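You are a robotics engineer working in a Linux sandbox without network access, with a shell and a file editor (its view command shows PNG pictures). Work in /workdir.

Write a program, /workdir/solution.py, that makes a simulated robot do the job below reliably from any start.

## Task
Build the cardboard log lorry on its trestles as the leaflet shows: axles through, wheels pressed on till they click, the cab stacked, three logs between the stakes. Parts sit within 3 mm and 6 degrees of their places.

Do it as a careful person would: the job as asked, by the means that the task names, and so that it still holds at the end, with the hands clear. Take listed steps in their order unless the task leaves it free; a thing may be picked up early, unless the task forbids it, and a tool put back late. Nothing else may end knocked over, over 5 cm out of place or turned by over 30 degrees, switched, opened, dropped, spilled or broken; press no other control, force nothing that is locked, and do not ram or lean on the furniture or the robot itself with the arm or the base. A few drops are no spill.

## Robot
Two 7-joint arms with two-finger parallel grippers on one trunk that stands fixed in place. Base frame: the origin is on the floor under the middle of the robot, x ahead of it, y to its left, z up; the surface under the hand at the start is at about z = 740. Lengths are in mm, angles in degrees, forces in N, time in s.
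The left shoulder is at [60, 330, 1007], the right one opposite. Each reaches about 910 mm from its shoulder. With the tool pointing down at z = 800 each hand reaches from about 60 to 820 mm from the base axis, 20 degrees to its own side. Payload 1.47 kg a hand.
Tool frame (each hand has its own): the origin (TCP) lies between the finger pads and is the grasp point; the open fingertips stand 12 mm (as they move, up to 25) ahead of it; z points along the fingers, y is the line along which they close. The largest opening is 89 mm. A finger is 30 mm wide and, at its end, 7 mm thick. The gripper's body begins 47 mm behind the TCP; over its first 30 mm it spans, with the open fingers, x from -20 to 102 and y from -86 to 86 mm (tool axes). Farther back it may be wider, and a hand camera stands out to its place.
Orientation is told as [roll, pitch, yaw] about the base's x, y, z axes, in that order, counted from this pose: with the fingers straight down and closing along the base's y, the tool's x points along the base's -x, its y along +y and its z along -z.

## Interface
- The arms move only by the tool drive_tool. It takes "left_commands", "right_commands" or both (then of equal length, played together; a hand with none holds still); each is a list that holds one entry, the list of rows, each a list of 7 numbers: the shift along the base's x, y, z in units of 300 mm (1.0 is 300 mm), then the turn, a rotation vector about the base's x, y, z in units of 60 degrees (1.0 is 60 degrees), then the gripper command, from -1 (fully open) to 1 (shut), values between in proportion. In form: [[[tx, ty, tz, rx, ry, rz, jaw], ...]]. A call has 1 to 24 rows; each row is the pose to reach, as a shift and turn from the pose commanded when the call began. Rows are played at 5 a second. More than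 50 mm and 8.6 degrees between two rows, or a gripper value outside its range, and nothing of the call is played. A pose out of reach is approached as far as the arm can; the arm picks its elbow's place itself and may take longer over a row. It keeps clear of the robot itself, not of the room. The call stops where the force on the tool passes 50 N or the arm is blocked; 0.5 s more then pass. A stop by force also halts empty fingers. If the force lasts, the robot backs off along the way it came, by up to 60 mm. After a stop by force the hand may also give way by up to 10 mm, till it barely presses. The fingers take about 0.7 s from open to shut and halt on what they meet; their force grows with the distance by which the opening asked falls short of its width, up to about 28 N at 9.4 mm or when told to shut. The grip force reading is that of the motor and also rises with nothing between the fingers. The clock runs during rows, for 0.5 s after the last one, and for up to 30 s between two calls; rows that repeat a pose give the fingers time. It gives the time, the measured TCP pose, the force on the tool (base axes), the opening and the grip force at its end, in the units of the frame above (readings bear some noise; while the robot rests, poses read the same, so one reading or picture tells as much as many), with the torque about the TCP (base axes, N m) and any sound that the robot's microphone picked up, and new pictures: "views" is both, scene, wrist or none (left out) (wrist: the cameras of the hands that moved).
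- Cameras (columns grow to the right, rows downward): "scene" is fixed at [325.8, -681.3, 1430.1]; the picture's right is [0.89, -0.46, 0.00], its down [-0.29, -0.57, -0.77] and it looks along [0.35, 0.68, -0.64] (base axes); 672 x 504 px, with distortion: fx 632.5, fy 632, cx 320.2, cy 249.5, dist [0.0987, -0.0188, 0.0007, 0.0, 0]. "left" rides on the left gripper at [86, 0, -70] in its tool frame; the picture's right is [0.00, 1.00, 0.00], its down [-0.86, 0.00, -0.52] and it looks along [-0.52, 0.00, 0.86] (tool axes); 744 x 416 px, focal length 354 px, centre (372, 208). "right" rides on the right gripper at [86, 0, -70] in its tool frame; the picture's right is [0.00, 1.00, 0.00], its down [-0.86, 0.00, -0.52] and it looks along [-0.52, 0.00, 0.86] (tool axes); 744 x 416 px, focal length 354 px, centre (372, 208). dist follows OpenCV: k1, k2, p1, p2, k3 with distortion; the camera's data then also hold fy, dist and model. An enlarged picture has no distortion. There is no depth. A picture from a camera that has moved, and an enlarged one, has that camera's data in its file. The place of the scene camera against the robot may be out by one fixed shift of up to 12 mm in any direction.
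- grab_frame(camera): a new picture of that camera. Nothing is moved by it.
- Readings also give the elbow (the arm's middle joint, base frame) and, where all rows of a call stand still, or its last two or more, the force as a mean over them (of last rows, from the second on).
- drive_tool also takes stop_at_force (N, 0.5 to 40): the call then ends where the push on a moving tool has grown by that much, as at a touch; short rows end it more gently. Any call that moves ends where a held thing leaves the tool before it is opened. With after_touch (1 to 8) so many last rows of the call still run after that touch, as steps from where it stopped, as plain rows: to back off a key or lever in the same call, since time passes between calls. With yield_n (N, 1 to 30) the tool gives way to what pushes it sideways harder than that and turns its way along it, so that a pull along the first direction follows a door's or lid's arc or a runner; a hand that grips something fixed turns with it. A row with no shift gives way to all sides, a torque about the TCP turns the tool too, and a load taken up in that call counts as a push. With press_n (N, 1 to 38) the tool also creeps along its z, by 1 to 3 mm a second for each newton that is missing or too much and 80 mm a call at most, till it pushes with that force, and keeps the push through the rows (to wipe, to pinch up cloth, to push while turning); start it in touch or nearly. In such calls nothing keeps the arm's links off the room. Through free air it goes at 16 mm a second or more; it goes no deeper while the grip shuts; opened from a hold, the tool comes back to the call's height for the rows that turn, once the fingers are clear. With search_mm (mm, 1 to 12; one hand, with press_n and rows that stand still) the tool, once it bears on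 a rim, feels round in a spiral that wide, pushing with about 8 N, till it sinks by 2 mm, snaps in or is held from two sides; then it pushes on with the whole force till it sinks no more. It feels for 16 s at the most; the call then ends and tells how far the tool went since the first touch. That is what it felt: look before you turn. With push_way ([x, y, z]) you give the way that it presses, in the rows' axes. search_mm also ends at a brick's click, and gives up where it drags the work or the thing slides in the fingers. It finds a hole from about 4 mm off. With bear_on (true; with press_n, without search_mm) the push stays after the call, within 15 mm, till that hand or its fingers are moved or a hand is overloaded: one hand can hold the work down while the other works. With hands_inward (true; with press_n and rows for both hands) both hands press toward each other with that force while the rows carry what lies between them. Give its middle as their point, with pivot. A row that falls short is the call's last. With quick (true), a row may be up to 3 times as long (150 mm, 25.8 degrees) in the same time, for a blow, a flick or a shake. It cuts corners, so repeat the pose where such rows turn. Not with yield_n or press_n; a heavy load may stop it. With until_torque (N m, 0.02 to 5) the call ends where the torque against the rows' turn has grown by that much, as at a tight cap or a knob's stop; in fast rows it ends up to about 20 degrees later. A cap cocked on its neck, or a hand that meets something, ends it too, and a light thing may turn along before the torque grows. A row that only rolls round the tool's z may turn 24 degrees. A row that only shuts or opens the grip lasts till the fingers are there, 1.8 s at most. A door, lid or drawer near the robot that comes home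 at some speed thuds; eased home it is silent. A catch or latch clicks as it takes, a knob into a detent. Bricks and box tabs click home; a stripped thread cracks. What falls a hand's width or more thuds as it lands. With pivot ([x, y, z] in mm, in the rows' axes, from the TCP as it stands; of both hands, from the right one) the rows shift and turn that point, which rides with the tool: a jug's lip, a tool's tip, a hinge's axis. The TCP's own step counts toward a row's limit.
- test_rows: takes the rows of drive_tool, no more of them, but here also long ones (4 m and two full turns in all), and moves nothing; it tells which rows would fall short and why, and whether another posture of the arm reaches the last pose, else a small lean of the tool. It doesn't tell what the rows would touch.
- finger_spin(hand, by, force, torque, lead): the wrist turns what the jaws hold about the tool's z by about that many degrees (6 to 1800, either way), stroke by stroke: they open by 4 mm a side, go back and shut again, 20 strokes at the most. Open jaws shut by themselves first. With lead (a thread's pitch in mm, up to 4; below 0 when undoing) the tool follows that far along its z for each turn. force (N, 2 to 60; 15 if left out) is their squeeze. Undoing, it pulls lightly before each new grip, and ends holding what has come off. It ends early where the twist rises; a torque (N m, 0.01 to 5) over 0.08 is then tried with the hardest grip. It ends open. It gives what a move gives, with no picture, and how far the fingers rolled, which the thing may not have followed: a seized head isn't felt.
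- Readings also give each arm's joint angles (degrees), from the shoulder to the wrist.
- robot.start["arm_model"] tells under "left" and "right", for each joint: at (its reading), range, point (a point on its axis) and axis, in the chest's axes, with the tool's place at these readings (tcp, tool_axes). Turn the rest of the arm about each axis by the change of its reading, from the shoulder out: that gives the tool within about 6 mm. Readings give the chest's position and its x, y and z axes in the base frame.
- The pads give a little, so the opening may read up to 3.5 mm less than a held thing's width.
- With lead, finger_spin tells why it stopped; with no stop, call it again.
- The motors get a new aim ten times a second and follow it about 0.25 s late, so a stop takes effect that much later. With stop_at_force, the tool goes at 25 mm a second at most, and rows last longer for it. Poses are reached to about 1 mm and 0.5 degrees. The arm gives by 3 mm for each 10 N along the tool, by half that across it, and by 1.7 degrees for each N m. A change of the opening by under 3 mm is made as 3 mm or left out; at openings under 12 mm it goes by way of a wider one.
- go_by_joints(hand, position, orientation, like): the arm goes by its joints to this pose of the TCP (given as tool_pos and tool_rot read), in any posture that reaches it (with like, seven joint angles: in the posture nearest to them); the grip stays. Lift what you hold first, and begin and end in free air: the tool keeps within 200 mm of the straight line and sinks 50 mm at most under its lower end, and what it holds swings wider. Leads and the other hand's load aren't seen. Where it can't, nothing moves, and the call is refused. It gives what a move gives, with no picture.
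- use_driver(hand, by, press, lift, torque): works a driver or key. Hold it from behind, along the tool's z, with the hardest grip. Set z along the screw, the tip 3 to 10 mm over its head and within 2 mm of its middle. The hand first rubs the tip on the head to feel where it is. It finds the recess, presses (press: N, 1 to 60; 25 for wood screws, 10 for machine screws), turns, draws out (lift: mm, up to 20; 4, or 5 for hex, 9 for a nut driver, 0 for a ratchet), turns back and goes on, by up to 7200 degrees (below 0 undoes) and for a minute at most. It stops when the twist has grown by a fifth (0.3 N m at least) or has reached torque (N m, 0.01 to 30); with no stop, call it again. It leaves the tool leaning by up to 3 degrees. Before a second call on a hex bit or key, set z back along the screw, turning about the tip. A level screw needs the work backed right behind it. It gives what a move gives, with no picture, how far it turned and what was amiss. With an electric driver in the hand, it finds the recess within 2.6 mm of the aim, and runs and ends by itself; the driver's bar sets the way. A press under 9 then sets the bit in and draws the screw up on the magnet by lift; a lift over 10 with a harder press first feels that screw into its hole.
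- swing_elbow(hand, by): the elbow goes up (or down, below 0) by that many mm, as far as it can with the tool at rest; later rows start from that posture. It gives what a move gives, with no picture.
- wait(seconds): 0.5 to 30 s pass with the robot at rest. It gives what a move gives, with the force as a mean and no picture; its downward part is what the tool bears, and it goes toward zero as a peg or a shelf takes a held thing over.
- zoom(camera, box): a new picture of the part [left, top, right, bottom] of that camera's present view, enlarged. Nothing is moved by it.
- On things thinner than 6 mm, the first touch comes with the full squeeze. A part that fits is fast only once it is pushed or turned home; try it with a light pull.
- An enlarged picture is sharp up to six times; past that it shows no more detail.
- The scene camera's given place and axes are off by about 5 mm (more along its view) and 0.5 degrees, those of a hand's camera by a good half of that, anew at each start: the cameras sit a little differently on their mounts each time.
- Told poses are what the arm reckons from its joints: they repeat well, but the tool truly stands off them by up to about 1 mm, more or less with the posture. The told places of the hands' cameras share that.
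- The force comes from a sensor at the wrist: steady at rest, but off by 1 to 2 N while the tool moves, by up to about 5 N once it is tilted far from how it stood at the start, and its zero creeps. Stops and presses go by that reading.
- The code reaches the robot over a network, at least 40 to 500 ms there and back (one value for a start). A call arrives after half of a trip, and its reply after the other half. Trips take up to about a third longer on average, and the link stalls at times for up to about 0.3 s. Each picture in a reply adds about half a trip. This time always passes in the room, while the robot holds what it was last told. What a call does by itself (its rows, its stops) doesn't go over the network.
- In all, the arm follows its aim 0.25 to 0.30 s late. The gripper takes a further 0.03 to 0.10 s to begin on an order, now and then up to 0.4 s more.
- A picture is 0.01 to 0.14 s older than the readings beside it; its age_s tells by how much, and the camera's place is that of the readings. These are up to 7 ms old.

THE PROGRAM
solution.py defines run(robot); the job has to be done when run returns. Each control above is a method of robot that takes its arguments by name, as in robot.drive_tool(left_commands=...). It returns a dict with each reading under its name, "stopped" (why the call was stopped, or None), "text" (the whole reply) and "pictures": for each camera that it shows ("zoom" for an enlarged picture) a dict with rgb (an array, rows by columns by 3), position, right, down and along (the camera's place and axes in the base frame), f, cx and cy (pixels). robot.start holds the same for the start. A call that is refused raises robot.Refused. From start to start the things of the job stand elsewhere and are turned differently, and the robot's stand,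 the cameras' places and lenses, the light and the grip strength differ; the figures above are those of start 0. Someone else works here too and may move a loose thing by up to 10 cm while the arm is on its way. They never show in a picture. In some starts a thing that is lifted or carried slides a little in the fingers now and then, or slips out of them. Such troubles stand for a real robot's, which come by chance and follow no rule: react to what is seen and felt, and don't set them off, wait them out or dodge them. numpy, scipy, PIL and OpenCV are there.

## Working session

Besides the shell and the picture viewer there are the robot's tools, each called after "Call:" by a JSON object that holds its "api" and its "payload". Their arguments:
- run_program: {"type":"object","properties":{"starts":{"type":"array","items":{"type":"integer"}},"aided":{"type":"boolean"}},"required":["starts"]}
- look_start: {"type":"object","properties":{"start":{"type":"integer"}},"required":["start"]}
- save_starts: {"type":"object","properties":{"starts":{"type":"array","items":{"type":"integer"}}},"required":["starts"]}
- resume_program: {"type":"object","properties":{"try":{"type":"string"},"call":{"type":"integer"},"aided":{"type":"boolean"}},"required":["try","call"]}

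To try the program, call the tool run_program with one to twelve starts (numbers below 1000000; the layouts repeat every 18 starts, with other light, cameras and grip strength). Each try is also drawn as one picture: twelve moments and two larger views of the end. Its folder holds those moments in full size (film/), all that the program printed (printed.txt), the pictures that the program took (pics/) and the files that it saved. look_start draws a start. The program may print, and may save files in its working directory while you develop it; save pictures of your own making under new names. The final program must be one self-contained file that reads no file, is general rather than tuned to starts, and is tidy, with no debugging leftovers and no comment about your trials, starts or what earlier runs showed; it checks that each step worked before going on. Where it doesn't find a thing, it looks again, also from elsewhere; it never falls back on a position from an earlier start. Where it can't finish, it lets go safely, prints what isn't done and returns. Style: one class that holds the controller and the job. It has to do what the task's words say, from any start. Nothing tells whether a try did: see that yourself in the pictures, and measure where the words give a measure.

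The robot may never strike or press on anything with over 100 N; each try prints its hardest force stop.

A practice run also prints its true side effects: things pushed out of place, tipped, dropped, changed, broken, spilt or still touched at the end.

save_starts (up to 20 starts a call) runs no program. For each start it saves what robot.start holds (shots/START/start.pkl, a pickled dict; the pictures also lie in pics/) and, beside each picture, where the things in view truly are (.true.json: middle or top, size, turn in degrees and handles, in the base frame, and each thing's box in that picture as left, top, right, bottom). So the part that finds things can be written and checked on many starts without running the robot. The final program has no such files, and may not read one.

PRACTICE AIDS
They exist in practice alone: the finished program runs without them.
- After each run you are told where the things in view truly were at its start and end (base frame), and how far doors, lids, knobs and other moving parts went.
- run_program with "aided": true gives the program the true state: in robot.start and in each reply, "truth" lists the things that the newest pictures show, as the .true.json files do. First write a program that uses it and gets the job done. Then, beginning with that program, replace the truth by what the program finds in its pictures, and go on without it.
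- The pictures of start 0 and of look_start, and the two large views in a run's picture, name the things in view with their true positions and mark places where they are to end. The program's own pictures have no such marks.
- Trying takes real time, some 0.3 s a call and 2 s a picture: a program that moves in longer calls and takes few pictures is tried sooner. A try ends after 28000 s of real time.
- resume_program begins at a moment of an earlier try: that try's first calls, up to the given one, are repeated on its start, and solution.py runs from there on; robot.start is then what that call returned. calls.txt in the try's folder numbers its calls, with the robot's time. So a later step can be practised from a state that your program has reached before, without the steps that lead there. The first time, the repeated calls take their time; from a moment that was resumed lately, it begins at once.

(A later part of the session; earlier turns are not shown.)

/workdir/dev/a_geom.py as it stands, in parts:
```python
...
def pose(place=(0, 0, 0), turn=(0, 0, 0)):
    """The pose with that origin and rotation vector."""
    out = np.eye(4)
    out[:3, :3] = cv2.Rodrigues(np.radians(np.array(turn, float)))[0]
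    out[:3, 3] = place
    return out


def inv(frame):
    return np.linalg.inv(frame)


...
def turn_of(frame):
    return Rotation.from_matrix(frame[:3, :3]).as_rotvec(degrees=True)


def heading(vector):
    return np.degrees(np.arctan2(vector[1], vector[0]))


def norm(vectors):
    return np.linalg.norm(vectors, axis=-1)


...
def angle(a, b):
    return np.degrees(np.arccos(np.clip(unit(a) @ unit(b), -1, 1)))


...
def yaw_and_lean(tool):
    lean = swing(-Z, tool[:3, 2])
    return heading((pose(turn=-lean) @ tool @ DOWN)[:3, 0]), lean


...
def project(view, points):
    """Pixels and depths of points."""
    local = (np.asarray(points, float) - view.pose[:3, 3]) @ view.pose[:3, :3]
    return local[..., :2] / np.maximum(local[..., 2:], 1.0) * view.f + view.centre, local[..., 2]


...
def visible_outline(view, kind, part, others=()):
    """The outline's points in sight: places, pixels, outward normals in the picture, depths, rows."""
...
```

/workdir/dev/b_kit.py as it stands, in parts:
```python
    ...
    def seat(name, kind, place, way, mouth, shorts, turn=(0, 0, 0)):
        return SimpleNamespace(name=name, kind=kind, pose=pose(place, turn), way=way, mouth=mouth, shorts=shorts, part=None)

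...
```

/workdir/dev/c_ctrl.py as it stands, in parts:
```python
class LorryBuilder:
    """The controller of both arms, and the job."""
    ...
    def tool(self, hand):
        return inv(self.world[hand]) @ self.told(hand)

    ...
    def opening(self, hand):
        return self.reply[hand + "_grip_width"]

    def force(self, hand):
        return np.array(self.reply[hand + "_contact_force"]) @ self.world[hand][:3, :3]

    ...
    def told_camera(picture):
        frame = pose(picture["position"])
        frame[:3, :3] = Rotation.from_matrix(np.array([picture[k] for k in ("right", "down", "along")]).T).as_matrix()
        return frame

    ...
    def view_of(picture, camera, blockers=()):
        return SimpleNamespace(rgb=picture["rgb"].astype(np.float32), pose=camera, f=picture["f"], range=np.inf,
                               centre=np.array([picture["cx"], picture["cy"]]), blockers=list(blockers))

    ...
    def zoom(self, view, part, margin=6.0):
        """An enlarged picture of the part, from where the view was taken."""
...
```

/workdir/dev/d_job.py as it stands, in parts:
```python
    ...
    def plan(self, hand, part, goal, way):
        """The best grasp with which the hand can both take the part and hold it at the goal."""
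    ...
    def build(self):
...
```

```bash
cd /workdir/dev; cat b_kit.py c_ctrl.py
```

```text
# ---------------------------------------------------------------------------------------------- the kit

def leaflet_steps():
    """The parts' seats in the leaflet's order, in the chassis' frame.

    A part comes in from the side `way`, meets the lorry `mouth` mm before its seat, and is let go
    the first of `shorts` before its seat that leaves the fingers room.
    """
    def seat(name, kind, place, way, mouth, shorts, turn=(0, 0, 0)):
        return SimpleNamespace(name=name, kind=kind, pose=pose(place, turn), way=way, mouth=mouth, shorts=shorts, part=None)

    ends = list(zip(("front", "rear"), BORE_X))
    seats = [seat(end + " axle", "axle", (x, WHEEL_Y, BORE_Z), Y, AXLE_TIP + DECK_HALF[1] - WHEEL_Y, (10, 14, 20))
             for end, x in ends]
    seats += [seat(end + " wheel", "wheel", (x, -WHEEL_Y, BORE_Z), -Y, AXLE_TIP - SHOULDER, (6, 8)) for end, x in ends]
    level = DECK_TOP
    for kind, (_, _, _, height) in BLOCKS.items():
        seats.append(seat(kind, kind, (DOWEL_X, 0, level), Z, DOWEL_TOP - level, (0.5, 2, 4)))
        level += height
    seats += [seat(f"stake {k + 1}", "stake", (x, y, DECK_TOP - SOCKET_DEPTH + RODS["stake"][1]), Z, SOCKET_DEPTH,
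                   (1.5, 3), 90 * X) for k, (x, y) in enumerate(SOCKETS)]
    stake_tops = DECK_TOP - SOCKET_DEPTH + 2 * RODS["stake"][1]
    for k, (y, rise) in enumerate(((-10.3, 10.0), (10.3, 10.0), (0.0, 27.1))):
        seats.append(seat(f"log {k + 1}", "log", (LOG_X, y, DECK_TOP + rise), Z, stake_tops + 10 - DECK_TOP - rise,
                          (0.5, 2, 4, 6, 9, 13), 90 * Z))
    return seats


def holder_boxes(kind, frame):
    """The chocks, cradles and stands that keep a part as it is laid out."""
    ground = pose(frame[:3, 3] * [1, 1, 0], heading(level(kind, frame)[:3, 0]) * Z)
    if kind == "stake":
        return [box(ground, (-13, -13, 0), (13, 13, 12.5))]
    if kind == "log":
        return [box(ground, (-16, s * 30, 0), (16, s * 44, 14)) for s in (-1, 1)]
    if kind == "roof":
        return [box(ground, (-20, -26, 0), (20, 26, 8))]
    if kind in BLOCKS:
        return []
    chocks = [box(ground, (-23, -13, 0), (23, 13, 6))]
    return chocks + [box(ground, (-11, -59, 0), (11, -48, 27))] * (kind == "axle")


def level(kind, frame):
    """A round part's pose, rolled about its axis till its x is level."""
    if kind in BLOCKS:
        return frame
    axis = frame[:3, 1]
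    side = unit(np.cross(axis, Z if abs(axis[2]) < 0.95 else Y))
    out = frame.copy()
    out[:3, :3] = np.column_stack([side, axis, np.cross(side, axis)])
    return out


def symmetries(kind):
    """The turns that leave a part looking the same."""
    flips = [np.eye(4)] + [pose(turn=180 * Z)] * (kind not in ("bonnet", "axle"))
    return [flip @ pose(turn=roll * Y) for flip in flips for roll in ([0] if kind in BLOCKS else range(0, 360, 10))]


def grasps(kind):
    """The ways to hold a part: the tool's pose in the part's frame, the width held, and a cost."""
    def hold(point, yaw, lean, width, across=0.0, cost=0.0):
        """The fingers' end edge passes through the point, `across` from its middle toward the camera."""
        return tool_at(point, yaw, -lean * X) @ pose((-across, 0, -fingertip(width))), width, cost

    if kind in BLOCKS:
        front, rear, half, height = BLOCKS[kind]
        point = ((front + rear) / 2, 0, max(height - 11, 2.5))
        return [hold(point, yaw, 0, rear - front if yaw % 180 else 2 * half, across, abs(across) / 4)
                for yaw in (0, 90, 180, 270) for across in (0, -8, 8)]
    if kind == "log":
        return [hold(-4 * Z, 90, 0, 20)]
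    if kind == "stake":
        return [hold(11 * Y, 90, 90, 6)] + [hold((0, 17, -1.8), yaw, lean, 6, across, 8)
                                            for yaw, across in ((90, -15), (270, 15)) for lean in (30, 45)]
    return [hold((0, -9, 7.5), 90, 45, 2 * TYRE, 15), hold((0, -7.5, 8), 90, 60, 2 * TYRE, 15, 6)]


def pusher(hub, way):
    """The shut tool with its fingers' edge on a hub (a pose), pushing from the side `way` (+y or -y of it)."""
    return hub @ tool_at(way * WHEEL_HALF, 90 * way[1], -35 * way[1] * X) @ pose((-15, 0, -fingertip(0)))


def offset(kind, part, goal):
    """How far (mm, degrees) a part is from the goal."""
    if kind in BLOCKS:
        turn = min(norm(turn_of(inv(goal) @ part @ same)) for same in symmetries(kind))
    else:
        turn = min(angle(part[:3, :3] @ same[:3, 1], goal[:3, 1]) for same in symmetries(kind))
    return norm(part[:3, 3] - goal[:3, 3]), turn


class LorryBuilder:
    """The controller of both arms, and the job."""

    def __init__(self, robot):
        self.robot = robot
        self.reply = robot.start
        self.aim = {hand: self.told(hand) for hand in SIDE}           # commanded tool poses, base frame
        self.gap = dict.fromkeys(SIDE, WIDE_OPEN)                     # commanded openings
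        self.load = dict.fromkeys(SIDE)                               # what each hand holds, and how
        self.mount, self.world = {}, {}                               # camera on the tool; mat in the base frame
        self.chassis, self.parts, self.holders = None, [], []
        self.seats = leaflet_steps()

    # ------------------------------------------------------------------------------------------ readings

    def told(self, hand):
        """The tool's pose in the base frame, as the arm tells it."""
        frame = pose(self.reply[hand + "_tool_pos"])
        frame[:3, :3] = Rotation.from_euler("xyz", self.reply[hand + "_tool_rot"], degrees=True).as_matrix()
        return frame @ DOWN

    def tool(self, hand):
        return inv(self.world[hand]) @ self.told(hand)

    def aimed(self, hand):
        return inv(self.world[hand]) @ self.aim[hand]

    def opening(self, hand):
        return self.reply[hand + "_grip_width"]

    def force(self, hand):
        return np.array(self.reply[hand + "_contact_force"]) @ self.world[hand][:3, :3]

    def holds(self, hand):
        """Whether the fingers still bear on their load."""
        load = self.load[hand]
        return self.reply[hand + "_grasp_force"] > 0.4 * load.force and self.opening(hand) > load.opening - 2.5

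    # ------------------------------------------------------------------------------------------ room

    def things(self, *without):
        """The boxes of the chassis and of all parts at rest."""
        known = [part for part in [self.chassis] + self.parts if part is not None and part.state != "held"]
        return [solid for part in known if all(part is not other for other in without)
                for solid in part_boxes(part.kind, part.pose)]

    def obstacles(self, *without):
        return self.things(*without) + self.holders + SURROUNDINGS

    def hand_and_load(self, hand, tool):
        load = self.load[hand]
        carried = part_boxes(load.part.kind, tool @ inv(load.grasp)) if load else []
        return hand_boxes(tool, max(self.opening(hand), self.gap[hand])) + carried

    def loose(self, *kinds):
        return [part for part in self.parts if part.state == "loose" and part.kind in kinds]

    # ------------------------------------------------------------------------------------------ moving

    def wrist(self, hand, tool):
        """For a tool pose: the last joint's angle from its end stop, and how far the arm is stretched."""
        tool = self.world[hand] @ tool
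        arm = apply(tool, -WRIST[0] * Z) - SHOULDERS[hand]
        along = arm @ tool[:3, 2]
        stretch = np.hypot(norm(arm - along * tool[:3, 2]) - WRIST[1], along)
        return SIDE[hand] * (yaw_and_lean(tool)[0] - heading(arm)) % 360, stretch

    def reaches(self, hand, tool):
        twist, stretch = self.wrist(hand, tool)
        return 15 < twist < 345 and 210 < stretch < 630 and angle(tool[:3, 2], -Z) < 66

    def drive(self, paths, **options):
        """Play a path of tool poses for each hand named. Tells whether the call ran to its end."""
        commands = {}
        for hand, path in paths.items():
            start, jaw = self.aim[hand], float(np.clip(1 - 2 * self.gap[hand] / WIDE_OPEN, -1, 1))
            rows = [self.world[hand] @ row for row in path]
            commands[hand + "_commands"] = [[[*map(float, (row[:3, 3] - start[:3, 3]) / 300),
                                              *map(float, turn_of(row @ inv(start)) / 60), jaw] for row in rows]]
        self.reply = self.robot.drive_tool(**commands, **options)
        for hand, path in paths.items():
            self.aim[hand] = self.told(hand) if self.reply["stopped"] else self.world[hand] @ path[-1]
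        return not self.reply["stopped"]

    def path(self, hand, stops, pace=40.0):
        """Rows from the commanded pose through the stops; the wrist turns the way that its joint allows."""
        rows = [self.aimed(hand)]
        twist = self.wrist(hand, rows[0])[0]
        twist += 360 * np.round((self.reply[hand + "_joint angles"][6] + 180 - twist) / 360)
        for end in stops:
            start = rows[-1]
            (yaw, lean), (end_yaw, end_lean) = yaw_and_lean(start), yaw_and_lean(end)
            turn, way = (end_yaw - yaw + 180) % 360 - 180, (end - start)[:3, 3]
            if abs(turn) > 5 or norm(way[:2]) > 60:
                end_twist = self.wrist(hand, end)[0]
                turn += 360 * np.round((SIDE[hand] * (end_twist - twist) - turn) / 360)
                twist = end_twist
            count = int(np.ceil(max(norm(way) / pace, np.hypot(turn, norm(end_lean - lean)) / 7.5, 1)))
            rows += [tool_at(start[:3, 3] + way * k, yaw + turn * k, lean + (end_lean - lean) * k)
                     for k in np.arange(1, count + 1) / count]
        return rows[1:]

    def move(self, hand, *stops, pace=40.0, **options):
        rows = self.path(hand, stops, pace)
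        return all(self.drive({hand: rows[k:k + 24]}, **options) for k in range(0, len(rows), 24))

    def lag(self, hand):
        return (self.aimed(hand) - self.tool(hand))[:3, 3]

    def steer(self, hand, goal, **options):
        """Move to the goal, allowing for how far the arm stands off its aim."""
        return self.move(hand, moved(goal, self.lag(hand)), **options)

    def back_off(self, hand, *shifts, pace=12.0):
        """Move by these shifts, one after the other."""
        return self.move(hand, *(moved(self.aimed(hand), by) for by in np.cumsum(shifts, axis=0)), pace=pace)

    def grip(self, hand, opening):
        self.gap[hand] = opening
        self.drive({hand: [self.aimed(hand)]})

    def route(self, hand, goal):
        """The stops of a clear way to the goal: straight, or else up, over and down."""
        start = self.aimed(hand)
        cloud, boxes = skin(self.hand_and_load(hand, np.eye(4))), self.obstacles()

        def clear(rows):
            return all(gaps(apply(row, cloud), boxes).min() > 14 for row in rows)

        if clear([start] + self.path(hand, [goal], 15)):
            return [goal]
        for height in np.arange(max(start[2, 3], goal[2, 3]), 330, 20):
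            stops = [moved(end, (height - end[2, 3]) * Z) for end in (start, goal)]
            if clear([row for row in self.path(hand, stops, 15) if row[2, 3] > height - 0.1]):
                return stops + [goal]
        return [moved(end, (330 - end[2, 3]) * Z) for end in (start, goal)] + [goal]

    def travel(self, hand, goal, then=()):
        """Go through free air to the goal; the other hand makes way for that and for the poses `then`."""
        for _ in range(3):
            stops = self.route(hand, goal)
            cloud = skin(self.hand_and_load(hand, np.eye(4)))
            other = self.hand_and_load(OTHER[hand], self.tool(OTHER[hand]))
            if any(gaps(apply(row, cloud), other).min() < 25 for row in self.path(hand, stops) + list(then)):
                self.park(OTHER[hand])
            self.move(hand, *stops)
            if norm(self.lag(hand)) > 1.6 or norm(turn_of(self.aim[hand] @ inv(self.told(hand)))) > 1:
                self.aim[hand] = self.told(hand)
            if self.load[hand] and not self.holds(hand):
                return False
            miss = inv(goal) @ self.tool(hand)
            if norm(miss[:3, 3]) < 3 and norm(turn_of(miss)) < 2:
                return True
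        return False

    def park(self, hand):
        self.move(hand, *self.route(hand, tool_at((-90, SIDE[hand] * 310, 200), SIDE[hand] * 80)))
        self.aim[hand] = self.told(hand)

    # ------------------------------------------------------------------------------------------ looking

    @staticmethod
    def told_camera(picture):
        frame = pose(picture["position"])
        frame[:3, :3] = Rotation.from_matrix(np.array([picture[k] for k in ("right", "down", "along")]).T).as_matrix()
        return frame

    @staticmethod
    def view_of(picture, camera, blockers=()):
        return SimpleNamespace(rgb=picture["rgb"].astype(np.float32), pose=camera, f=picture["f"], range=np.inf,
                               centre=np.array([picture["cx"], picture["cy"]]), blockers=list(blockers))

    def blockers(self, hand):
        return (finger_boxes(self.tool(hand), self.opening(hand), 1.0)
                + hand_boxes(self.tool(OTHER[hand]), self.opening(OTHER[hand]), 1.0))

    def look(self, hand, doubt=1.5):
        """A picture from the hand, located on the grid; this also corrects where the arm reckons the mat."""
        picture = self.robot.grab_frame(camera=hand)["pictures"][hand]
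        view = self.view_of(picture, self.tool(hand) @ self.mount[hand], self.blockers(hand) + self.things())
        view.hand, view.colours = hand, colours_of(view.rgb)
        if locate(view, doubt):
            self.world[hand] = self.told(hand) @ self.mount[hand] @ inv(view.pose)
        view.blockers = self.blockers(hand)
        return view

    def zoom(self, view, part, margin=6.0):
        """An enlarged picture of the part, from where the view was taken."""
        _, pixels, _, depth, _ = visible_outline(view, part.kind, part.pose)
        if len(pixels) == 0:
            return view
        size = np.array(view.rgb.shape[1::-1], float)
        low, high = pixels.min(axis=0), pixels.max(axis=0)
        share = max(((high - low + 2 * margin * view.f / depth.mean()) / size).max(), 1 / 6)
        if share > 0.6:
            return view
        half = size / 2 * share
        middle = np.clip((low + high) / 2, half, size - half)
        reply = self.robot.zoom(camera=view.hand, box=[float(v) for v in (*(middle - half), *(middle + half))])
        return self.view_of(reply["pictures"]["zoom"], view.pose, view.blockers)

    def find_mat(self):
        """Place the mat roughly from the first pictures; with too little of it in them, look from higher up."""
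        guess = pose((560, 0, TABLE_TOP + MAT_THICKNESS))
        self.world = dict.fromkeys(SIDE, guess)
        pictures = list(self.robot.start["pictures"].values())
        for hand in SIDE:
            self.mount[hand] = inv(self.told(hand)) @ self.told_camera(self.robot.start["pictures"][hand])
        for attempt in range(3):
            views = [self.view_of(picture, inv(guess) @ self.told_camera(picture)) for picture in pictures]
            place, score = mat_place(views, 240, np.arange(-45, 45.1, 1.5))
            if score > 0.6:
                self.world = dict.fromkeys(SIDE, guess @ place)
                return
            for hand in SIDE:
                self.move(hand, tool_at((-200 + 80 * attempt, SIDE[hand] * 250, 400), SIDE[hand] * 15))
                pictures.append(self.robot.grab_frame(camera=hand)["pictures"][hand])
        raise RuntimeError("the mat was not found")

    @staticmethod
    def round_about(hand, centre, yaws):
        """Tool poses from which the camera looks at the place from several sides."""
        return [tool_at((*centre[:2], 185), SIDE[hand] * yaw) @ pose(95 * X) for yaw in yaws]

    def calibrate(self, hand):
        """Look over the hand's half of the mat, and find from that how its camera truly sits on it."""
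        told_mount, samples, views = self.mount[hand], [], []
        for tool, doubt in zip(self.round_about(hand, (-10, SIDE[hand] * 190), (15, 65, 160, 255)), (8, 4, 3, 3)):
            self.travel(hand, tool)
            views.append(self.look(hand, doubt))
            samples.append((self.told(hand), views[-1].pose))
            world = self.world[hand]

            def misfit(x):
                mat, mount = moved(world, x[:3], x[3:6]), moved(told_mount, x[6:9], x[9:])
                errors = [inv(told) @ mat @ camera @ inv(mount) for told, camera in samples]
                return np.concatenate([np.r_[error[:3, 3] / 0.4, turn_of(error) / 0.08] for error in errors]
                                      + [x[6:9] / 4, x[9:] / 0.4, [(mat[2, 3] - TABLE_TOP - MAT_THICKNESS) / 0.8]])

            x = least_squares(misfit, np.zeros(12)).x
            self.mount[hand] = moved(told_mount, x[6:9], x[9:])
            self.world[hand] = self.told(hand) @ self.mount[hand] @ inv(views[-1].pose)
        return views

    # ------------------------------------------------------------------------------------------ finding parts

    def take_stock(self, views):
        """Forget the loose parts that are no longer where they were, and find those that are missing."""
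        for part in self.loose(*KIT):
            score, points = likeness(views, part.kind, part.pose, np.zeros((1, 3)), 1.5, self.things(part))
            if points > 60 and score[0] < 0.55:
                self.forget(part)
        for kind, number in KIT.items():
            missing = number - sum(part.kind == kind for part in self.parts)
            if missing:
                found = find(views, kind, missing, self.things(), resting_poses(kind))
                self.parts += [SimpleNamespace(kind=kind, pose=frame, state="loose") for frame in found]

    def forget(self, part):
        self.parts = [other for other in self.parts if other is not part]

    def search(self, kind, near):
        """Look for a missing part from all sides: round the place given, then over both halves of the mat."""
        side = np.sign(near[1]) or 1.0
        for centre in (np.clip(near[:2], (-60, -250), (40, 250)), (-10, side * 200), (-10, -side * 200), (0, 0)):
            hand = "left" if centre[1] > 0 else "right"
            self.gap[hand] = WIDE_OPEN
            self.park(OTHER[hand])
            views = []
            for tool in self.round_about(hand, centre, (35, 110, 185, 260)):
                self.travel(hand, tool)
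                views.append(self.look(hand))
            self.take_stock(views)
            if sum(part.kind == kind for part in self.parts) == KIT[kind]:
                return

    def survey(self):
        self.find_mat()
        self.park("right")
        views = self.calibrate("left")
        self.park("left")
        views += self.calibrate("right")
        found = find(views, "chassis", 1, [], resting_poses("chassis"))
        if not found:
            raise RuntimeError("the chassis was not found")
        self.chassis = SimpleNamespace(kind="chassis", pose=found[0], state="fitted")
        self.take_stock(views)
        self.holders = [solid for part in self.parts for solid in holder_boxes(part.kind, part.pose)]

    def refit(self, views, part, spread, enlarge=True):
        """Fit a part at rest to the views. Tells whether it is there."""
        others = self.things(part)
        close = [self.zoom(view, part) for view in views] if enlarge else views
        found, share, count = fit(close, part.kind, part.pose, spread, others=others, reaches=(3, 2, 1.2, 0.7, 0.5))
        if share < 0.5 or count < 15:
            return False
        part.pose = found
        return True

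    def refit_chassis(self, views):
        """Follow the chassis, which has some play on its trestles, with all that sits on it."""
        before = self.chassis.pose
        self.refit(views, self.chassis, (1, 1, 0.3, 0.3, 0.5, 0.7), enlarge=False)
        for part in self.parts:
            if part.state == "fitted":
                part.pose = self.chassis.pose @ inv(before) @ part.pose

    def vantage(self, hand, part, poses):
        """A tool pose from which this hand sees the part in the other, clear of that one at all its poses."""
        holder, target = OTHER[hand], apply(part.pose, middle_of(part.kind) - 45 * Y * (part.kind == "axle"))
        taken = [solid for tool in poses for solid in hand_boxes(tool, self.opening(holder))]
        cloud, things, obstacles = skin(hand_boxes(np.eye(4), WIDE_OPEN)), self.things(), self.obstacles()
        across = np.eye(3) - np.outer(part.pose[:3, 1], part.pose[:3, 1]) * (part.kind in ("axle", *RODS))
        first = unit(across @ (apply(poses[0], self.mount[holder][:3, 3]) - target))
        best = (-np.inf, None)
        for yaw, slope, distance in lattice(np.arange(0, 360, 15), (28, 40, 52), (250, 330)):
            ahead = apply(pose(turn=yaw * Z), X)
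            eye = target + distance * (np.sin(np.radians(slope)) * Z - np.cos(np.radians(slope)) * ahead)
            tool = tool_at(eye, yaw, (52 - slope) * np.cross(ahead, Z)) @ pose(-self.mount[hand][:3, 3])
            if SIDE[hand] * (eye - target)[1] < 60 or not self.reaches(hand, tool):
                continue
            points = apply(part.pose, outline(part.kind, apply(inv(part.pose), eye))[:, :3])
            score = (1 - hidden(points, eye, taken[:len(taken) // len(poses)] + things).mean()
                     ) * norm(np.cross(first, unit(across @ (eye - target))))
            score -= norm((tool - self.tool(hand))[:3, 3]) / 2000 + distance / 2000
            if score > best[0] and min(gaps(apply(tool, cloud), taken).min() - 45, gaps(apply(tool, cloud), obstacles).min() - 25) > 0:
                best = (score, tool)
        return best[1]

    def measure(self, hand, observed):
        """Find how the load truly sits in the fingers, with the other hand's camera too if it is `observed`."""
        load = self.load[hand]
        part, views = load.part, [self.look(each) for each in (hand, OTHER[hand])[:1 + observed]]
        tool, things = self.tool(hand), self.things()
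        slides = lattice(np.arange(-20, 21, 2.0), [0], np.arange(-20, 21, 2.0))
        best = (-1.0, None)
        for turn in range(-36, 37, 4):
            guess = tool @ pose(fingertip(load.opening) * Z, turn * Y) @ pose(-fingertip(load.opening) * Z) @ inv(load.grasp)
            scores = likeness(views, part.kind, guess, slides @ tool[:3, :3].T, 1.5 if part.kind == "stake" else 2.5, things)[0]
            scores -= 0.002 * (norm(slides) + abs(turn))
            if scores.max() > best[0]:
                best = (scores.max(), moved(guess, tool[:3, :3] @ slides[scores.argmax()]))
        part.pose = best[1]
        close = [self.zoom(view, part) for view in views]
        squash = 0.08 if part.kind in ("wheel", "axle") else 0.0
        part.pose, share, count = fit(close, part.kind, part.pose, (3, 1, 3, 1, 4, 1), tool, things, squash,
                                      reaches=(3, 2, 1.2, 0.7, 0.5, 0.4))
        load.grasp = inv(part.pose) @ tool
        self.refit_chassis(views)
        return views if share > 0.5 and count > 20 else None
```

```bash
cd /workdir/dev; cat d_job.py; cat dbg.py
```

```text
    # ------------------------------------------------------------------------------------------ planning

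    def stance(self, hand, part, frame, grasp, opening, way, near):
        """The cheapest way to have the part at that pose in this grasp: cost, the tool's pose, its least gap.

        Loose cab blocks in the way count for less than other things, since they can be set aside.
        """
        movable = [other for other in self.loose("bonnet", "window") if other is not part]
        fixed = self.obstacles(part, *movable)
        soft = [solid for other in movable for solid in part_boxes(other.kind, other.pose)]
        cloud = skin(hand_boxes(np.eye(4), opening))
        best = (np.inf, None, -np.inf)
        for same in symmetries(part.kind):
            tool = level(part.kind, frame) @ same @ grasp
            cost = (0.03 * angle(tool[:3, 2], -Z) + 0.15 * abs(90 - angle(tool[:3, 1], Z))
                    + 0.01 * abs(self.wrist(hand, tool)[0] - self.wrist(hand, near)[0])
                    + 0.1 * max(abs(self.wrist(hand, tool)[0] - 180) - 135, 0))
            if cost < best[0] and self.reaches(hand, tool) and abs(tool[2, 1]) < 0.7:
                back = self.way_up(tool) if way is None else way
                points = np.vstack([apply(tool, cloud) + k * back for k in (0, 8, 20)])
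                room = gaps(points, fixed)
                cost += np.sum(0.2 * np.maximum(7 - room, 0) + 25 * np.maximum(0.6 - room, 0))
                cost += np.sum(np.clip(2 * (7 - gaps(points, soft)), 0, 14))
                if cost < best[0]:
                    best = (cost, tool, room.min())
        return best

    @staticmethod
    def way_up(tool):
        """The steepest way along which open fingers leave what lies between them."""
        return unit(Z - tool[:3, 1] * tool[2, 1])

    def plan(self, hand, part, goal, way):
        """The best grasp with which the hand can both take the part and hold it at the goal."""
        best = SimpleNamespace(cost=np.inf)
        for grasp, width, cost in grasps(part.kind):
            if cost < best.cost:
                pick = self.stance(hand, part, part.pose, grasp, width + 9, None, self.tool(hand))
                if cost + pick[0] < best.cost:
                    put = self.stance(hand, part, goal, grasp, width + 3, way, pick[1])
                    if cost + pick[0] + put[0] < best.cost:
                        best = SimpleNamespace(cost=cost + pick[0] + put[0], hand=hand, grasp=grasp, width=width,
                                               pick=pick[1], put=put[1], room=pick[2])
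        return best

    def seat_pose(self, seat):
        """Where the seat now is; a wheel's seat is on its axle."""
        if seat.kind == "wheel":
            return self.axle_of(seat).pose @ pose(-2 * WHEEL_Y * Y)
        return self.chassis.pose @ seat.pose

    def axle_of(self, seat):
        return next(other.part for other in self.seats if other.kind == "axle" and other.pose[0, 3] == seat.pose[0, 3])

    def hand_at(self, frame):
        return "left" if frame[1, 3] > 0 else "right"

    def work_zones(self):
        """The room that axles and wheels need, where they lie and on their way to the chassis."""
        zones = [box(level(part.kind, part.pose), (-34, -34, -25), (34, 34, 25)) for part in self.loose("wheel", "axle")]
        for seat in self.seats:
            if seat.part is None and seat.kind in ("wheel", "axle"):
                zones.append(box(self.chassis.pose @ seat.pose, (-32, 0, -25), (32, seat.way[1] * (seat.mouth + 45), 25)))
        return zones

    def free_spot(self, part, hand):
        """A clear place on the hand's side of the mat to lay the part, resting as it should."""
        rest, _ = resting_poses(part.kind)[0 if part.kind != "roof" else 1]
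        spots = lattice(np.arange(-110, 111, 10), SIDE[hand] * np.arange(-60, 311, 10), [20])
        room = np.minimum(distances(spots, self.things(part) + self.holders), distances(spots, self.work_zones()) + 12)
        spot = spots[np.argmax(np.minimum(room, 66) - 0.01 * norm(spots - part.pose[:3, 3]))]
        return pose(spot * [1, 1, 0] - middle_of(part.kind) * [1, 1, 0]) @ rest

    # ------------------------------------------------------------------------------------------ handling

    def pick(self, part, plan):
        """Take the part as planned. Tells whether the hand now holds it."""
        hand, up = plan.hand, self.way_up(plan.pick)
        part.pose = plan.pick @ inv(plan.grasp)
        self.gap[hand] = WIDE_OPEN if part.kind in BLOCKS else plan.width + 24
        if not self.travel(hand, moved(plan.pick, (62 - min(plan.pick[2, 3], 35)) * up + 15 * Z), [plan.pick]):
            return False
        view = self.look(hand)
        if not self.refit([view], part, (3, 3, 0.4, 0.5, 0.5, 3)):
            self.forget(part)
            return False
        tool = part.pose @ plan.grasp
        self.gap[hand] = plan.width + 9
        self.steer(hand, moved(tool, 24 * up))
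        if not self.steer(hand, tool, pace=5, stop_at_force=TOUCH):
            self.back_off(hand, 40 * up)
            self.forget(part)
            return False
        grasp = inv(part.pose) @ self.tool(hand)
        self.grip(hand, max(plan.width - SQUEEZE[part.kind], 0))
        force, opening = self.reply[hand + "_grasp_force"], self.opening(hand)
        self.load[hand], part.state = SimpleNamespace(part=part, grasp=grasp, force=force, opening=opening,
                                                      width=plan.width), "held"
        if force < 3 or not 0.4 * plan.width < opening < plan.width + 2:
            self.lose(hand)
            return False
        self.back_off(hand, 18 * Z, pace=5)
        return True

    def let_go(self, hand, state):
        load, self.load[hand] = self.load[hand], None
        load.part.pose, load.part.state = self.tool(hand) @ inv(load.grasp), state
        self.grip(hand, load.width + (3 if load.width > 12 else 8))

    def lose(self, hand):
        """Give up a load that is not in the fingers as it should be, and draw the hand back."""
        part = self.load[hand].part
        self.let_go(hand, "loose")
        self.forget(part)
        self.back_off(hand, 45 * Z)

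    def lay_down(self, hand, goal):
        """Set the load down on the mat."""
        load = self.load[hand]
        tool = self.stance(hand, load.part, goal, load.grasp, load.width + 3, None, self.tool(hand))[1]
        if tool is None or not self.travel(hand, moved(tool, 50 * Z), [tool]):
            return False
        self.move(hand, moved(tool, 0.3 * Z), pace=5, stop_at_force=TOUCH)
        self.let_go(hand, "loose")
        self.back_off(hand, 15 * Z, 30 * Z)
        return True

    def set_aside(self, part):
        hand = self.hand_at(part.pose)
        spot = self.free_spot(part, hand)
        goals = [moved(spot @ pose(middle_of(part.kind)), turn=yaw * Z) @ pose(-middle_of(part.kind)) for yaw in (0, 90, 180, 270)]
        plan, goal = min(((self.plan(hand, part, goal, None), goal) for goal in goals), key=lambda entry: entry[0].cost)
        if np.isfinite(plan.cost) and self.pick(part, plan) and not self.lay_down(hand, goal):
            self.lose(hand)

    def in_the_way(self, part, seat, plan):
        """A loose block that hinders this plan, if there is one."""
        needed = hand_boxes(plan.pick, plan.width + 9) + (self.work_zones() if seat.kind in ("wheel", "axle") else [])
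        for other in self.loose("bonnet", "window"):
            if other is not part and gaps(skin(part_boxes(other.kind, other.pose)), needed).min() < 1.5:
                return other
        return None

    def release_pose(self, hand, seat, way):
        """The tool's pose at which the load is let go, and how far short of its seat that is."""
        load = self.load[hand]
        for short in seat.shorts:
            _, tool, room = self.stance(hand, load.part, moved(self.seat_pose(seat), short * way), load.grasp,
                                        load.width + 3, way, self.tool(hand))
            if room > 0.4:
                return tool, short
        return None, 0

    def insert(self, hand, seat):
        """Bring the load to its seat, sight it in, slide it home and let go. Tells whether all of that went well."""
        part, way = self.load[hand].part, self.chassis.pose[:3, :3] @ seat.way
        for _ in range(4):
            tool, short = self.release_pose(hand, seat, way)
            if tool is None:
                return False
            ready = moved(tool, (seat.mouth + 12 - short) * way)
            if norm((ready - self.tool(hand))[:3, 3]) > 15:
                if not self.travel(hand, moved(ready, 40 * Z * (way[2] < 0.5)), [tool]):
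                    return False
                if way[2] < 0.5 and not self.move(hand, ready, pace=5, stop_at_force=TOUCH):
                    self.back_off(hand, 45 * Z)
                    return False
            part.pose = self.tool(hand) @ inv(self.load[hand].grasp)
            post = self.vantage(OTHER[hand], part, [self.tool(hand), tool]) if part.kind != "log" else None
            if post is not None:
                self.gap[OTHER[hand]] = WIDE_OPEN
                self.travel(OTHER[hand], post)
            views = self.measure(hand, post is not None) if self.holds(hand) else None
            if views is None:
                return False
            if seat.kind == "wheel":
                self.refit(views, self.axle_of(seat), (0.2, 2, 0.2, 0.2, 0.01, 0.2), enlarge=False)
                self.brace(OTHER[hand], self.axle_of(seat).pose, Y, 0.3)
            tool, short = self.release_pose(hand, seat, way)
            if tool is None:
                return False
            if self.slide_in(hand, tool, way, seat.mouth - short):
                self.let_go(hand, "fitted")
                part.pose = moved(self.seat_pose(seat), short * way * (way[2] < 0.5))
                self.back_off(hand, *([12 * way, 14 * (way + Z)] if way[2] < 0.5 else [16 * way, 26 * way]))
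                return True
            if not self.holds(hand):
                return False
            self.move(hand, moved(self.aimed(hand), ((ready - self.aimed(hand))[:3, 3] @ way) * way), pace=5)
        return False

    def slide_in(self, hand, tool, way, depth):
        """Steer the load up to the mouth, `depth` before the tool's last pose, and slide it in while it goes lightly."""
        for before in (7, 4, 1.5):
            if not self.steer(hand, moved(tool, (depth + before) * way), pace=5, stop_at_force=TOUCH):
                return False
        end = moved(tool, self.lag(hand))
        return (self.move(hand, moved(end, max(depth - 4, 0) * way), pace=1.5, stop_at_force=TOUCH)
                and (self.move(hand, end, pace=4, stop_at_force=FIRM) or (self.tool(hand) - tool)[:3, 3] @ way < 1.5))

    def brace(self, hand, hub, way, gap):
        """Bring the shut fingers to that gap from a wheel's hub, on its side `way`."""
        tool, out = pusher(hub, way), hub[:3, :3] @ way
        self.gap[hand] = 0
        if norm((tool - self.tool(hand))[:3, 3]) > 12:
            self.travel(hand, moved(tool, 14 * out + 35 * Z), [tool])
            self.move(hand, moved(tool, 10 * out), pace=5, stop_at_force=TOUCH)
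        return self.steer(hand, moved(tool, gap * out), pace=3, stop_at_force=TOUCH)

    def push_axle(self, hand, seat):
        """Push an axle the rest of its way with the shut fingers."""
        self.brace(hand, seat.part.pose, Y, 2)
        seat.part.pose = self.seat_pose(seat)
        self.steer(hand, pusher(moved(seat.part.pose, 0.4 * seat.part.pose[:3, 1]), Y), pace=3, stop_at_force=FIRM)
        self.back_off(hand, 10 * seat.part.pose[:3, 1], 20 * Z + 10 * seat.part.pose[:3, 1])

    def press_wheel(self, hand, seat):
        """Press the wheel on between both hands, a little harder each time, till it clicks."""
        axle, wheel = self.axle_of(seat), seat.part
        self.brace(OTHER[hand], axle.pose, Y, 0.3)
        self.brace(hand, wheel.pose, -Y, 1)
        inward = {hand: axle.pose[:3, 1], OTHER[hand]: -axle.pose[:3, 1]}
        rest = {each: self.force(each) for each in SIDE}
        hubs = {each: self.tool(each) for each in SIDE}
        lags = {each: self.lag(each) for each in SIDE}
        pressure, clicked = 0.0, False
        for _ in range(24):
            hubs[hand] = moved(hubs[hand], ((self.tool(hand) - hubs[hand])[:3, 3] @ inward[hand]) * inward[hand])
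            goals = {}
            for each in SIDE:
                push, axis = (pressure + 6) * inward[each], hubs[each][:3, 2]
                goals[each] = moved(hubs[each], lags[each] + GIVE * (push + axis * (axis @ push)))
            self.drive({each: [(goals[each])] * 2 for each in SIDE})
            pressure = np.mean([(rest[each] - self.force(each)) @ inward[each] for each in SIDE])
            clicked = "click" in self.reply["text"].lower()
            if clicked or pressure > 38 or self.reply["stopped"]:
                break
        ends = {each: moved(hubs[each], lags[each]) for each in SIDE}
        self.drive({each: [ends[each]] + [moved(ends[each], -k * inward[each] + max(k - 8, 0) * 2 * Z) for k in (3, 8, 14, 20)]
                    for each in SIDE})
        wheel.pose = self.seat_pose(seat)
        return clicked

    # ------------------------------------------------------------------------------------------ the job

    def check(self, hand, seat):
        """Look whether the seat's part sits in its place."""
        views = [self.look(hand)]
        self.refit_chassis(views)
        if not self.refit(views, seat.part, (2, 2, 1, 1, 1, 1)):
            return False
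        distance, turn = offset(seat.kind, seat.part.pose, self.seat_pose(seat))
        return distance < 2.5 and turn < 5

    def install(self, seat):
        """Fetch a part and fit it to the seat; look for it again and start over when that goes wrong."""
        near = self.seat_pose(seat)[:3, 3]
        for _ in range(8):
            if sum(part.kind == seat.kind for part in self.parts) < KIT[seat.kind]:
                self.search(seat.kind, near)
            way = self.chassis.pose[:3, :3] @ seat.way
            goal = moved(self.seat_pose(seat), seat.shorts[-1] * way)
            options = []
            for part in self.loose(seat.kind):
                hand = self.hand_at(goal if way[2] < 0.5 else part.pose)
                plan = self.plan(hand, part, goal, way)
                options.append((plan.cost + 0.01 * norm((part.pose - goal)[:3, 3]), part, plan))
            if not options:
                break
            cost, part, plan = min(options, key=lambda option: option[0])
            if not np.isfinite(cost):
                break
            hindrance = self.in_the_way(part, seat, plan)
            if hindrance:
                self.set_aside(hindrance)
                continue
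            hand, near = plan.hand, part.pose[:3, 3]
            if not self.pick(part, plan):
                continue
            if not self.insert(hand, seat):
                near = self.tool(hand)[:3, 3]
                if not (self.holds(hand) and self.lay_down(hand, self.free_spot(part, hand))):
                    self.lose(hand)
                continue
            seat.part = part
            if seat.kind == "axle":
                self.push_axle(hand, seat)
            if seat.kind == "wheel":
                self.press_wheel(hand, seat)
            if self.check(hand, seat):
                return
            print("check failed", seat.name)
            return
        raise RuntimeError(f"the {seat.name} could not be fitted")

    def build(self):
        try:
            if self.chassis is None:
                self.survey()
            for seat in self.seats:
                if seat.part is None:
                    self.install(seat)
        except (RuntimeError, self.robot.Refused) as trouble:
            print("Stopped:", trouble)
        for hand in SIDE:
            self.park(hand)
        undone = [seat.name for seat in self.seats if seat.part is None]
        print("Not done: " + ", ".join(undone) if undone else "The lorry is built.")


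def run(robot):
    LorryBuilder(robot).build()

# ---- development hooks
import time as _time, pickle as _pickle
np.set_printoptions(precision=2, suppress=True, linewidth=200)
_N = [0]
_fit = fit
def _draw(views, kind, part, guess, name):
    ims = []
    for v in views:
        im = v.rgb.astype(np.uint8).copy()
        for T, col in ((guess, (255, 0, 255)), (part, (0, 255, 0))):
            for u in visible_outline(v, kind, T)[1]:
                cv2.circle(im, (int(round(u[0])), int(round(u[1]))), 1 if col[0] == 0 and kind != 'mat' else 0, col, -1)
        ims.append(cv2.resize(im, (744, 416)))
    cv2.imwrite(name, np.hstack(ims)[..., ::-1], [cv2.IMWRITE_JPEG_QUALITY, 85])
def fit(views, kind, guess, spread, axes=np.eye(4), **k):
    out = _fit(views, kind, guess, spread, axes, **k)
    if _QUIET[0]: return out
    _N[0] += 1
    d = axes[:3, :3].T
    if kind != 'mat' or out[2] < 400 or norm(out[0][:3,3]) > 3:
        print(f'   fit#{_N[0]} {kind} at', out[0][:3, 3], 'd', d @ (out[0] - guess)[:3, 3], 'r', d @ turn_of(out[0] @ inv(guess)), 'q %.2f n %d' % out[1:])
        _draw(views, kind, out[0], guess, f'f{_N[0]:03d}_{kind}.jpg')
    return out
_QUIET = [0]
_drive = LorryBuilder.drive
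def _dr(self, paths, **o):
    ok = _drive(self, paths, **o)
    r = self.reply
    extra = [l for l in r['text'].split('\n') if not l.startswith(('t:', 'left', 'right', 'chest', 'truth'))]
    for h, p in paths.items():
        err = (self.told(h) - p[-1])[:3, 3]
        if _VERB[0] or not ok or extra or norm(err) > 2 or norm(self.force(h)) > 4:
            print(f'   t{r["t"]:.0f} {h}', self.tool(h)[:3, 3], 'err', err, 'F', self.force(h), 'T', r[h + '_ft_torque'], 'w', self.opening(h), r[h + '_grasp_force'], np.round(r[h + '_joint angles']).astype(int), o or '', r['stopped'] or '', extra or '')
    return ok
_VERB = [0]
LorryBuilder.drive = _dr
def snap(b, name, pt=None, mm=300):
    p = b.robot.start['pictures']['scene']
    v = b.view_of(p, inv(b.world['left']) @ b.told_camera(p))
    u, z = project(v, np.array([25, 0, 50.]) if pt is None else np.array(pt, float)); h = np.array([1, .75]) * max(56, mm / 2 * v.f / z)
    u = np.clip(u, h, [672, 504] - h)
    r = b.robot.zoom(camera='scene', box=[float(a) for a in (*(u - h), *(u + h))])
    cv2.imwrite(name + '.jpg', r['pictures']['zoom']['rgb'][..., ::-1])
```

```bash
cd /workdir; ls runs; head -12 runs/009_start5/calls.txt | cut -c1-200; ls runs/009_start5; sed -n 355,365p dev/a_geom.py; nproc; free -g
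```

```text
002_start0
003_start4
004_start4
005_start4
006_start5
007_start0
007_start5
008_start13
008_start15
008_start16
008_start2
008_start6
008_start8
009_start5
1 2.9 s drive_tool
2 6.1 s drive_tool
3 6.2 s grab_frame
4 8.0 s drive_tool
5 8.1 s grab_frame
6 9.1 s drive_tool
7 9.2 s grab_frame
8 10.2 s drive_tool
9 10.2 s grab_frame
10 11.1 s drive_tool
11 11.3 s grab_frame
12 12.2 s drive_tool
calls.txt
film
film.png
pics
printed.txt
solution.py
    return (g > 1.2 * r) & (b > 1.2 * r) & (b < 1.3 * g) & (g > 35)


def colours_of(rgb):
    """The palette entry that is nearest to each pixel."""
    def features(values):
        r, g, b = np.moveaxis(np.log(values + 15), -1, 0)
        return np.stack([(g - r) / 0.05, (b - g) / 0.05, np.maximum(r, g) / 0.3], axis=-1)

    mat = is_mat(rgb)
    gain = PALETTE[TEAL] / np.median(rgb[mat], axis=0) if mat.sum() > 2000 else 1.0
2
               total        used        free      shared  buff/cache   available
Mem:               3           0           3           0           0           3
Swap:              0           0           0
```

```bash
cd /workdir/dev; cat > dbg.py <<'EOF'


# ---- development hooks
import time as _time, pickle as _pickle, base64 as _b64, traceback as _tb, functools as _ft
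np.set_printoptions(precision=2, suppress=True, linewidth=250)
_S = SimpleNamespace(n=0, quiet=0, calls=0, t=0, depth=0, b=None, cpu=_time.process_time(), draw=True)
_LOG = open('log.txt', 'w', buffering=1)
def log(*a):
    print(f'[{_S.calls:4d} {_S.t:6.1f}]' + '  ' * _S.depth, *a, file=_LOG)
def _draw(views, kind, part, guess, name):
    ims = []
    for v in views:
        im = v.rgb.astype(np.uint8).copy()
        for T, col in ((guess, (255, 0, 255)), (part, (0, 255, 0))):
            for u in visible_outline(v, kind, T)[1]:
                cv2.circle(im, (int(round(u[0])), int(round(u[1]))), 1 if col[0] == 0 and kind != 'mat' else 0, col, -1)
        ims.append(cv2.resize(im, (744, 416)))
    cv2.imwrite(name, np.hstack(ims)[..., ::-1], [cv2.IMWRITE_JPEG_QUALITY, 80])
_fit = fit
def fit(views, kind, guess, spread, axes=None, *a, **k):
    out = _fit(views, kind, guess, spread, axes, *a, **k)
    if _S.quiet: return out
    if kind == 'mat':
        return out
    _S.n += 1
    d = np.eye(3) if axes is None else axes[:3, :3].T
    log(f'fit#{_S.n} {kind} at', out[0][:3, 3], 'd', d @ (out[0] - guess)[:3, 3], 'r', d @ turn_of(out[0] @ inv(guess)), 'q %.2f n %d' % out[1:])
    if _S.draw: _draw(views, kind, out[0], guess, f'f{_S.n:03d}_{kind}.jpg')
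    return out
_find = find
def find(views, kind, *a, **k):
    _S.quiet += 1
    t = _time.process_time()
    out = _find(views, kind, *a, **k)
    _S.quiet -= 1
    log('find', kind, '%.1fs' % (_time.process_time() - t), [(f[:3, 3].round(1).tolist(), round(heading(f[:3, 0]), 1), round(angle(f[:3, 2], Z), 1)) for f in out])
    return out
_locate = locate
def locate(view, doubt):
    before = view.pose
    ok = _locate(view, doubt)
    d = view.pose @ inv(before)
    if not ok or norm((view.pose - before)[:3, 3]) > 1.5: log('locate', view.hand, ok, (view.pose - before)[:3, 3], turn_of(d))
    return ok
class _Proxy:
    def __init__(self, robot):
        self._r = robot
    def __getattr__(self, name):
        f = getattr(self._r, name)
        if name in ('start', 'Refused'): return f
        def call(*a, **k):
            _S.calls += 1
            r = f(*a, **k)
            _S.t = r.get('t', _S.t)
            return r
        return call
_drive = LorryBuilder.drive
def _dr(self, paths, **o):
    ok = _drive(self, paths, **o)
    r = self.reply
    extra = [l for l in r['text'].split('\n') if not l.startswith(('t:', 'left', 'right', 'chest', 'truth'))]
    for h, p in paths.items():
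        T = self.tool(h); y, l = yaw_and_lean(T)
        log(f'>{h[0].upper()}{len(p)}', T[:3, 3], 'y%.0f l%.0f' % (y, norm(l)), 'err', (T - p[-1])[:3, 3], 'F', self.force(h), 'w %.1f g %.1f' % (self.opening(h), r[h + '_grasp_force']),
            'j7 %.0f el %.0f' % (r[h + '_joint angles'][6], r[h + '_elbow'][2]), o.get('stop_at_force', ''), r['stopped'] or '', ' '.join(extra)[:200])
    return ok
LorryBuilder.drive = _dr
def _short(a):
    if isinstance(a, np.ndarray): return str(a[:3, 3].round(1) if a.shape == (4, 4) else a.round(2))
    if isinstance(a, SimpleNamespace):
        if hasattr(a, 'name'): return a.name
        if hasattr(a, 'kind'): return a.kind + _short(a.pose)
        if hasattr(a, 'cost'): return 'plan(%.1f)' % a.cost if not np.isfinite(a.cost) else 'plan(%s %.1f w%.0f room %.1f pick y%.0f l%.0f put y%.0f l%.0f)' % (a.hand, a.cost, a.width, a.room, yaw_and_lean(a.pick)[0], norm(yaw_and_lean(a.pick)[1]), yaw_and_lean(a.put)[0], norm(yaw_and_lean(a.put)[1]))
        return 'ns'
    if isinstance(a, tuple): return '(' + ', '.join(map(_short, a)) + ')'
    if isinstance(a, list): return 'list%d' % len(a)
    if isinstance(a, float): return '%.2f' % a
    return str(a)
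def _trace(name):
    f = getattr(LorryBuilder, name, None)
    if f is None: return
    @_ft.wraps(f)
    def g(self, *a, **k):
        log(name, *map(_short, a))
        _S.depth += 1
        t = _time.process_time()
        try:
            out = f(self, *a, **k)
        finally:
            _S.depth -= 1
        if out is not None or _time.process_time() - t > 3: log('=', name, _short(out), 'cpu %.1f' % (_time.process_time() - t))
        return out
    setattr(LorryBuilder, name, g)
for _n in ('survey search park plan pick let_go lose lay_down set_aside release_pose insert slide_in brace push_axle press_wheel check '
           'vantage measure forget inspect take_back settle').split():
    _trace(_n)
_offset = offset
def offset(kind, part, goal):
    out = _offset(kind, part, goal)
    log('offset', kind, goal[:3, :3].T @ (part - goal)[:3, 3], '%.2f mm %.1f deg' % out)
    return out
_install = LorryBuilder.install
def _inst(self, seat):
    state = {k: v for k, v in self.__dict__.items() if k not in ('robot', 'reply')}
    _pickle.dump((_S.calls, state), open('state_%s.pkl' % seat.name.replace(' ', '_'), 'wb'))
    log('==== INSTALL', seat.name)
    if seat.name == _STOP: raise RuntimeError('stop')
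    return _install(self, seat)
LorryBuilder.install = _inst
def snap(b, name, pt=None, mm=300):
    p = b.robot.grab_frame(camera='scene')['pictures']['scene']
    v = b.view_of(p, inv(b.world['left']) @ b.told_camera(p))
    u, z = project(v, np.array([25, 0, 50.]) if pt is None else np.array(pt, float)); h = np.array([1, .75]) * max(56, mm / 2 * v.f / z)
    u = np.clip(u, h, [672, 504] - h)
    r = b.robot.zoom(camera='scene', box=[float(a) for a in (*(u - h), *(u + h))])
    cv2.imwrite(name + '.jpg', r['pictures']['zoom']['rgb'][..., ::-1])
def run(robot):
    b = _S.b = LorryBuilder(_Proxy(robot))
    if _STATE:
        _S.calls, state = _pickle.loads(_b64.b64decode(_STATE))
        b.__dict__.update(state)
        b.reply = b.robot.wait(seconds=0.5)
    try:
        b.build()
    except Exception:
        log(_tb.format_exc())
        print(_tb.format_exc()[-600:])
    log('END cpu %.0f' % (_time.process_time() - _S.cpu))
    for s in b.seats:
        if s.part: log(s.name, s.part.pose[:3, 3])
    log('chassis', b.chassis.pose[:3, 3], turn_of(b.chassis.pose), 'world', b.world['left'][:3, 3], b.world['right'][:3, 3])
EOF
cat > mk.py <<'EOF'
import sys, base64, pickle, glob
# usage: mk.py [final] [stop=name] [state=path] [extra=file]
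o = dict(a.split('=', 1) if '=' in a else (a, 1) for a in sys.argv[1:])
src = ''.join(open('/workdir/dev/' + f).read() for f in ('a_geom.py', 'b_kit.py', 'c_ctrl.py', 'd_job.py'))
if 'final' not in o:
    state = b''
    if 'state' in o:
        state = open(o['state'], 'rb').read()
        print('resume at call', pickle.loads(state)[0])
    src += '\n_STOP = %r\n_STATE = %r\n' % (o.get('stop', '').replace('_', ' '), base64.b64encode(state)) + open('/workdir/dev/dbg.py').read()
    if 'extra' in o: src += open(o['extra']).read()
open('/workdir/solution.py', 'w').write(src)
compile(src, 'solution.py', 'exec')
print(len(src.split('\n')), 'lines')
EOF
python mk.py stop=bonnet
```

```text
1521 lines
```

Call:
{"api": "run_program", "payload": {"starts": [5]}}

```text
start 5: the program ran to its end; ended at 356 s after 221 calls; force stops 0; side effects: none; picture: runs/010_start5/film.png
truly, at the start (base frame, mm): wheel axle middle [659.0, 197.0, 770.0], turned -92.0 degrees; wheel axle middle [734.0, 197.0, 770.0], turned -92.0 degrees; bonnet middle [757.0, -247.0, 759.0], turned -132.0 degrees; window block middle [500.0, -246.0, 758.0], turned 41.0 degrees; cab roof middle [569.0, -275.0, 760.0], turned -90.0 degrees; stake middle [587.0, -130.0, 773.0], turned -90.0 degrees; stake middle [587.0, -174.0, 773.0], turned -90.0 degrees; stake middle [543.0, -130.0, 773.0], turned -90.0 degrees; stake middle [543.0, -174.0, 773.0], turned -90.0 degrees; log middle [567.0, 295.0, 761.0], turned -90.0 degrees; log middle [567.0, 230.0, 761.0], turned -90.0 degrees; log middle [567.0, 165.0, 761.0], turned -90.0 degrees; wheel middle [659.0, -164.0, 770.0], turned 105.0 degrees; wheel middle [734.0, -164.0, 770.0], turned 105.0 degrees; lorry chassis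 middle [664.0, -5.0, 803.0], turned -90.0 degrees; lorry board middle [639.0, -5.0, 763.0], turned -90.0 degrees
truly, at the end (base frame, mm): wheel axle middle [726.0, -5.0, 771.0], turned 180.0 degrees; wheel axle middle [602.0, -4.0, 771.0], turned 180.0 degrees; bonnet middle [757.0, -246.0, 759.0], turned -132.0 degrees; window block middle [500.0, -246.0, 758.0], turned 41.0 degrees; cab roof middle [569.0, -275.0, 760.0], turned -90.0 degrees; stake middle [587.0, -128.0, 773.0], turned -91.0 degrees; stake middle [587.0, -174.0, 773.0], turned -90.0 degrees; stake middle [543.0, -130.0, 773.0], turned -90.0 degrees; stake middle [543.0, -174.0, 773.0], turned -90.0 degrees; log middle [567.0, 295.0, 761.0], turned -90.0 degrees; log middle [567.0, 230.0, 761.0], turned -90.0 degrees; log middle [567.0, 165.0, 761.0], turned -90.0 degrees; wheel middle [725.0, -50.0, 770.0], turned 1.0 degrees; wheel middle [601.0, -45.0, 770.0], turned 0.0 degrees; lorry chassis middle [664.0, -5.0, 803.0], turned -90.0 degrees; lorry board middle [639.0, -5.0, 763.0], turned -90.0 degrees
Stopped: stop
Not done: bonnet, window, roof, stake 1, stake 2, stake 3, stake 4, log 1, log 2, log 3
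```

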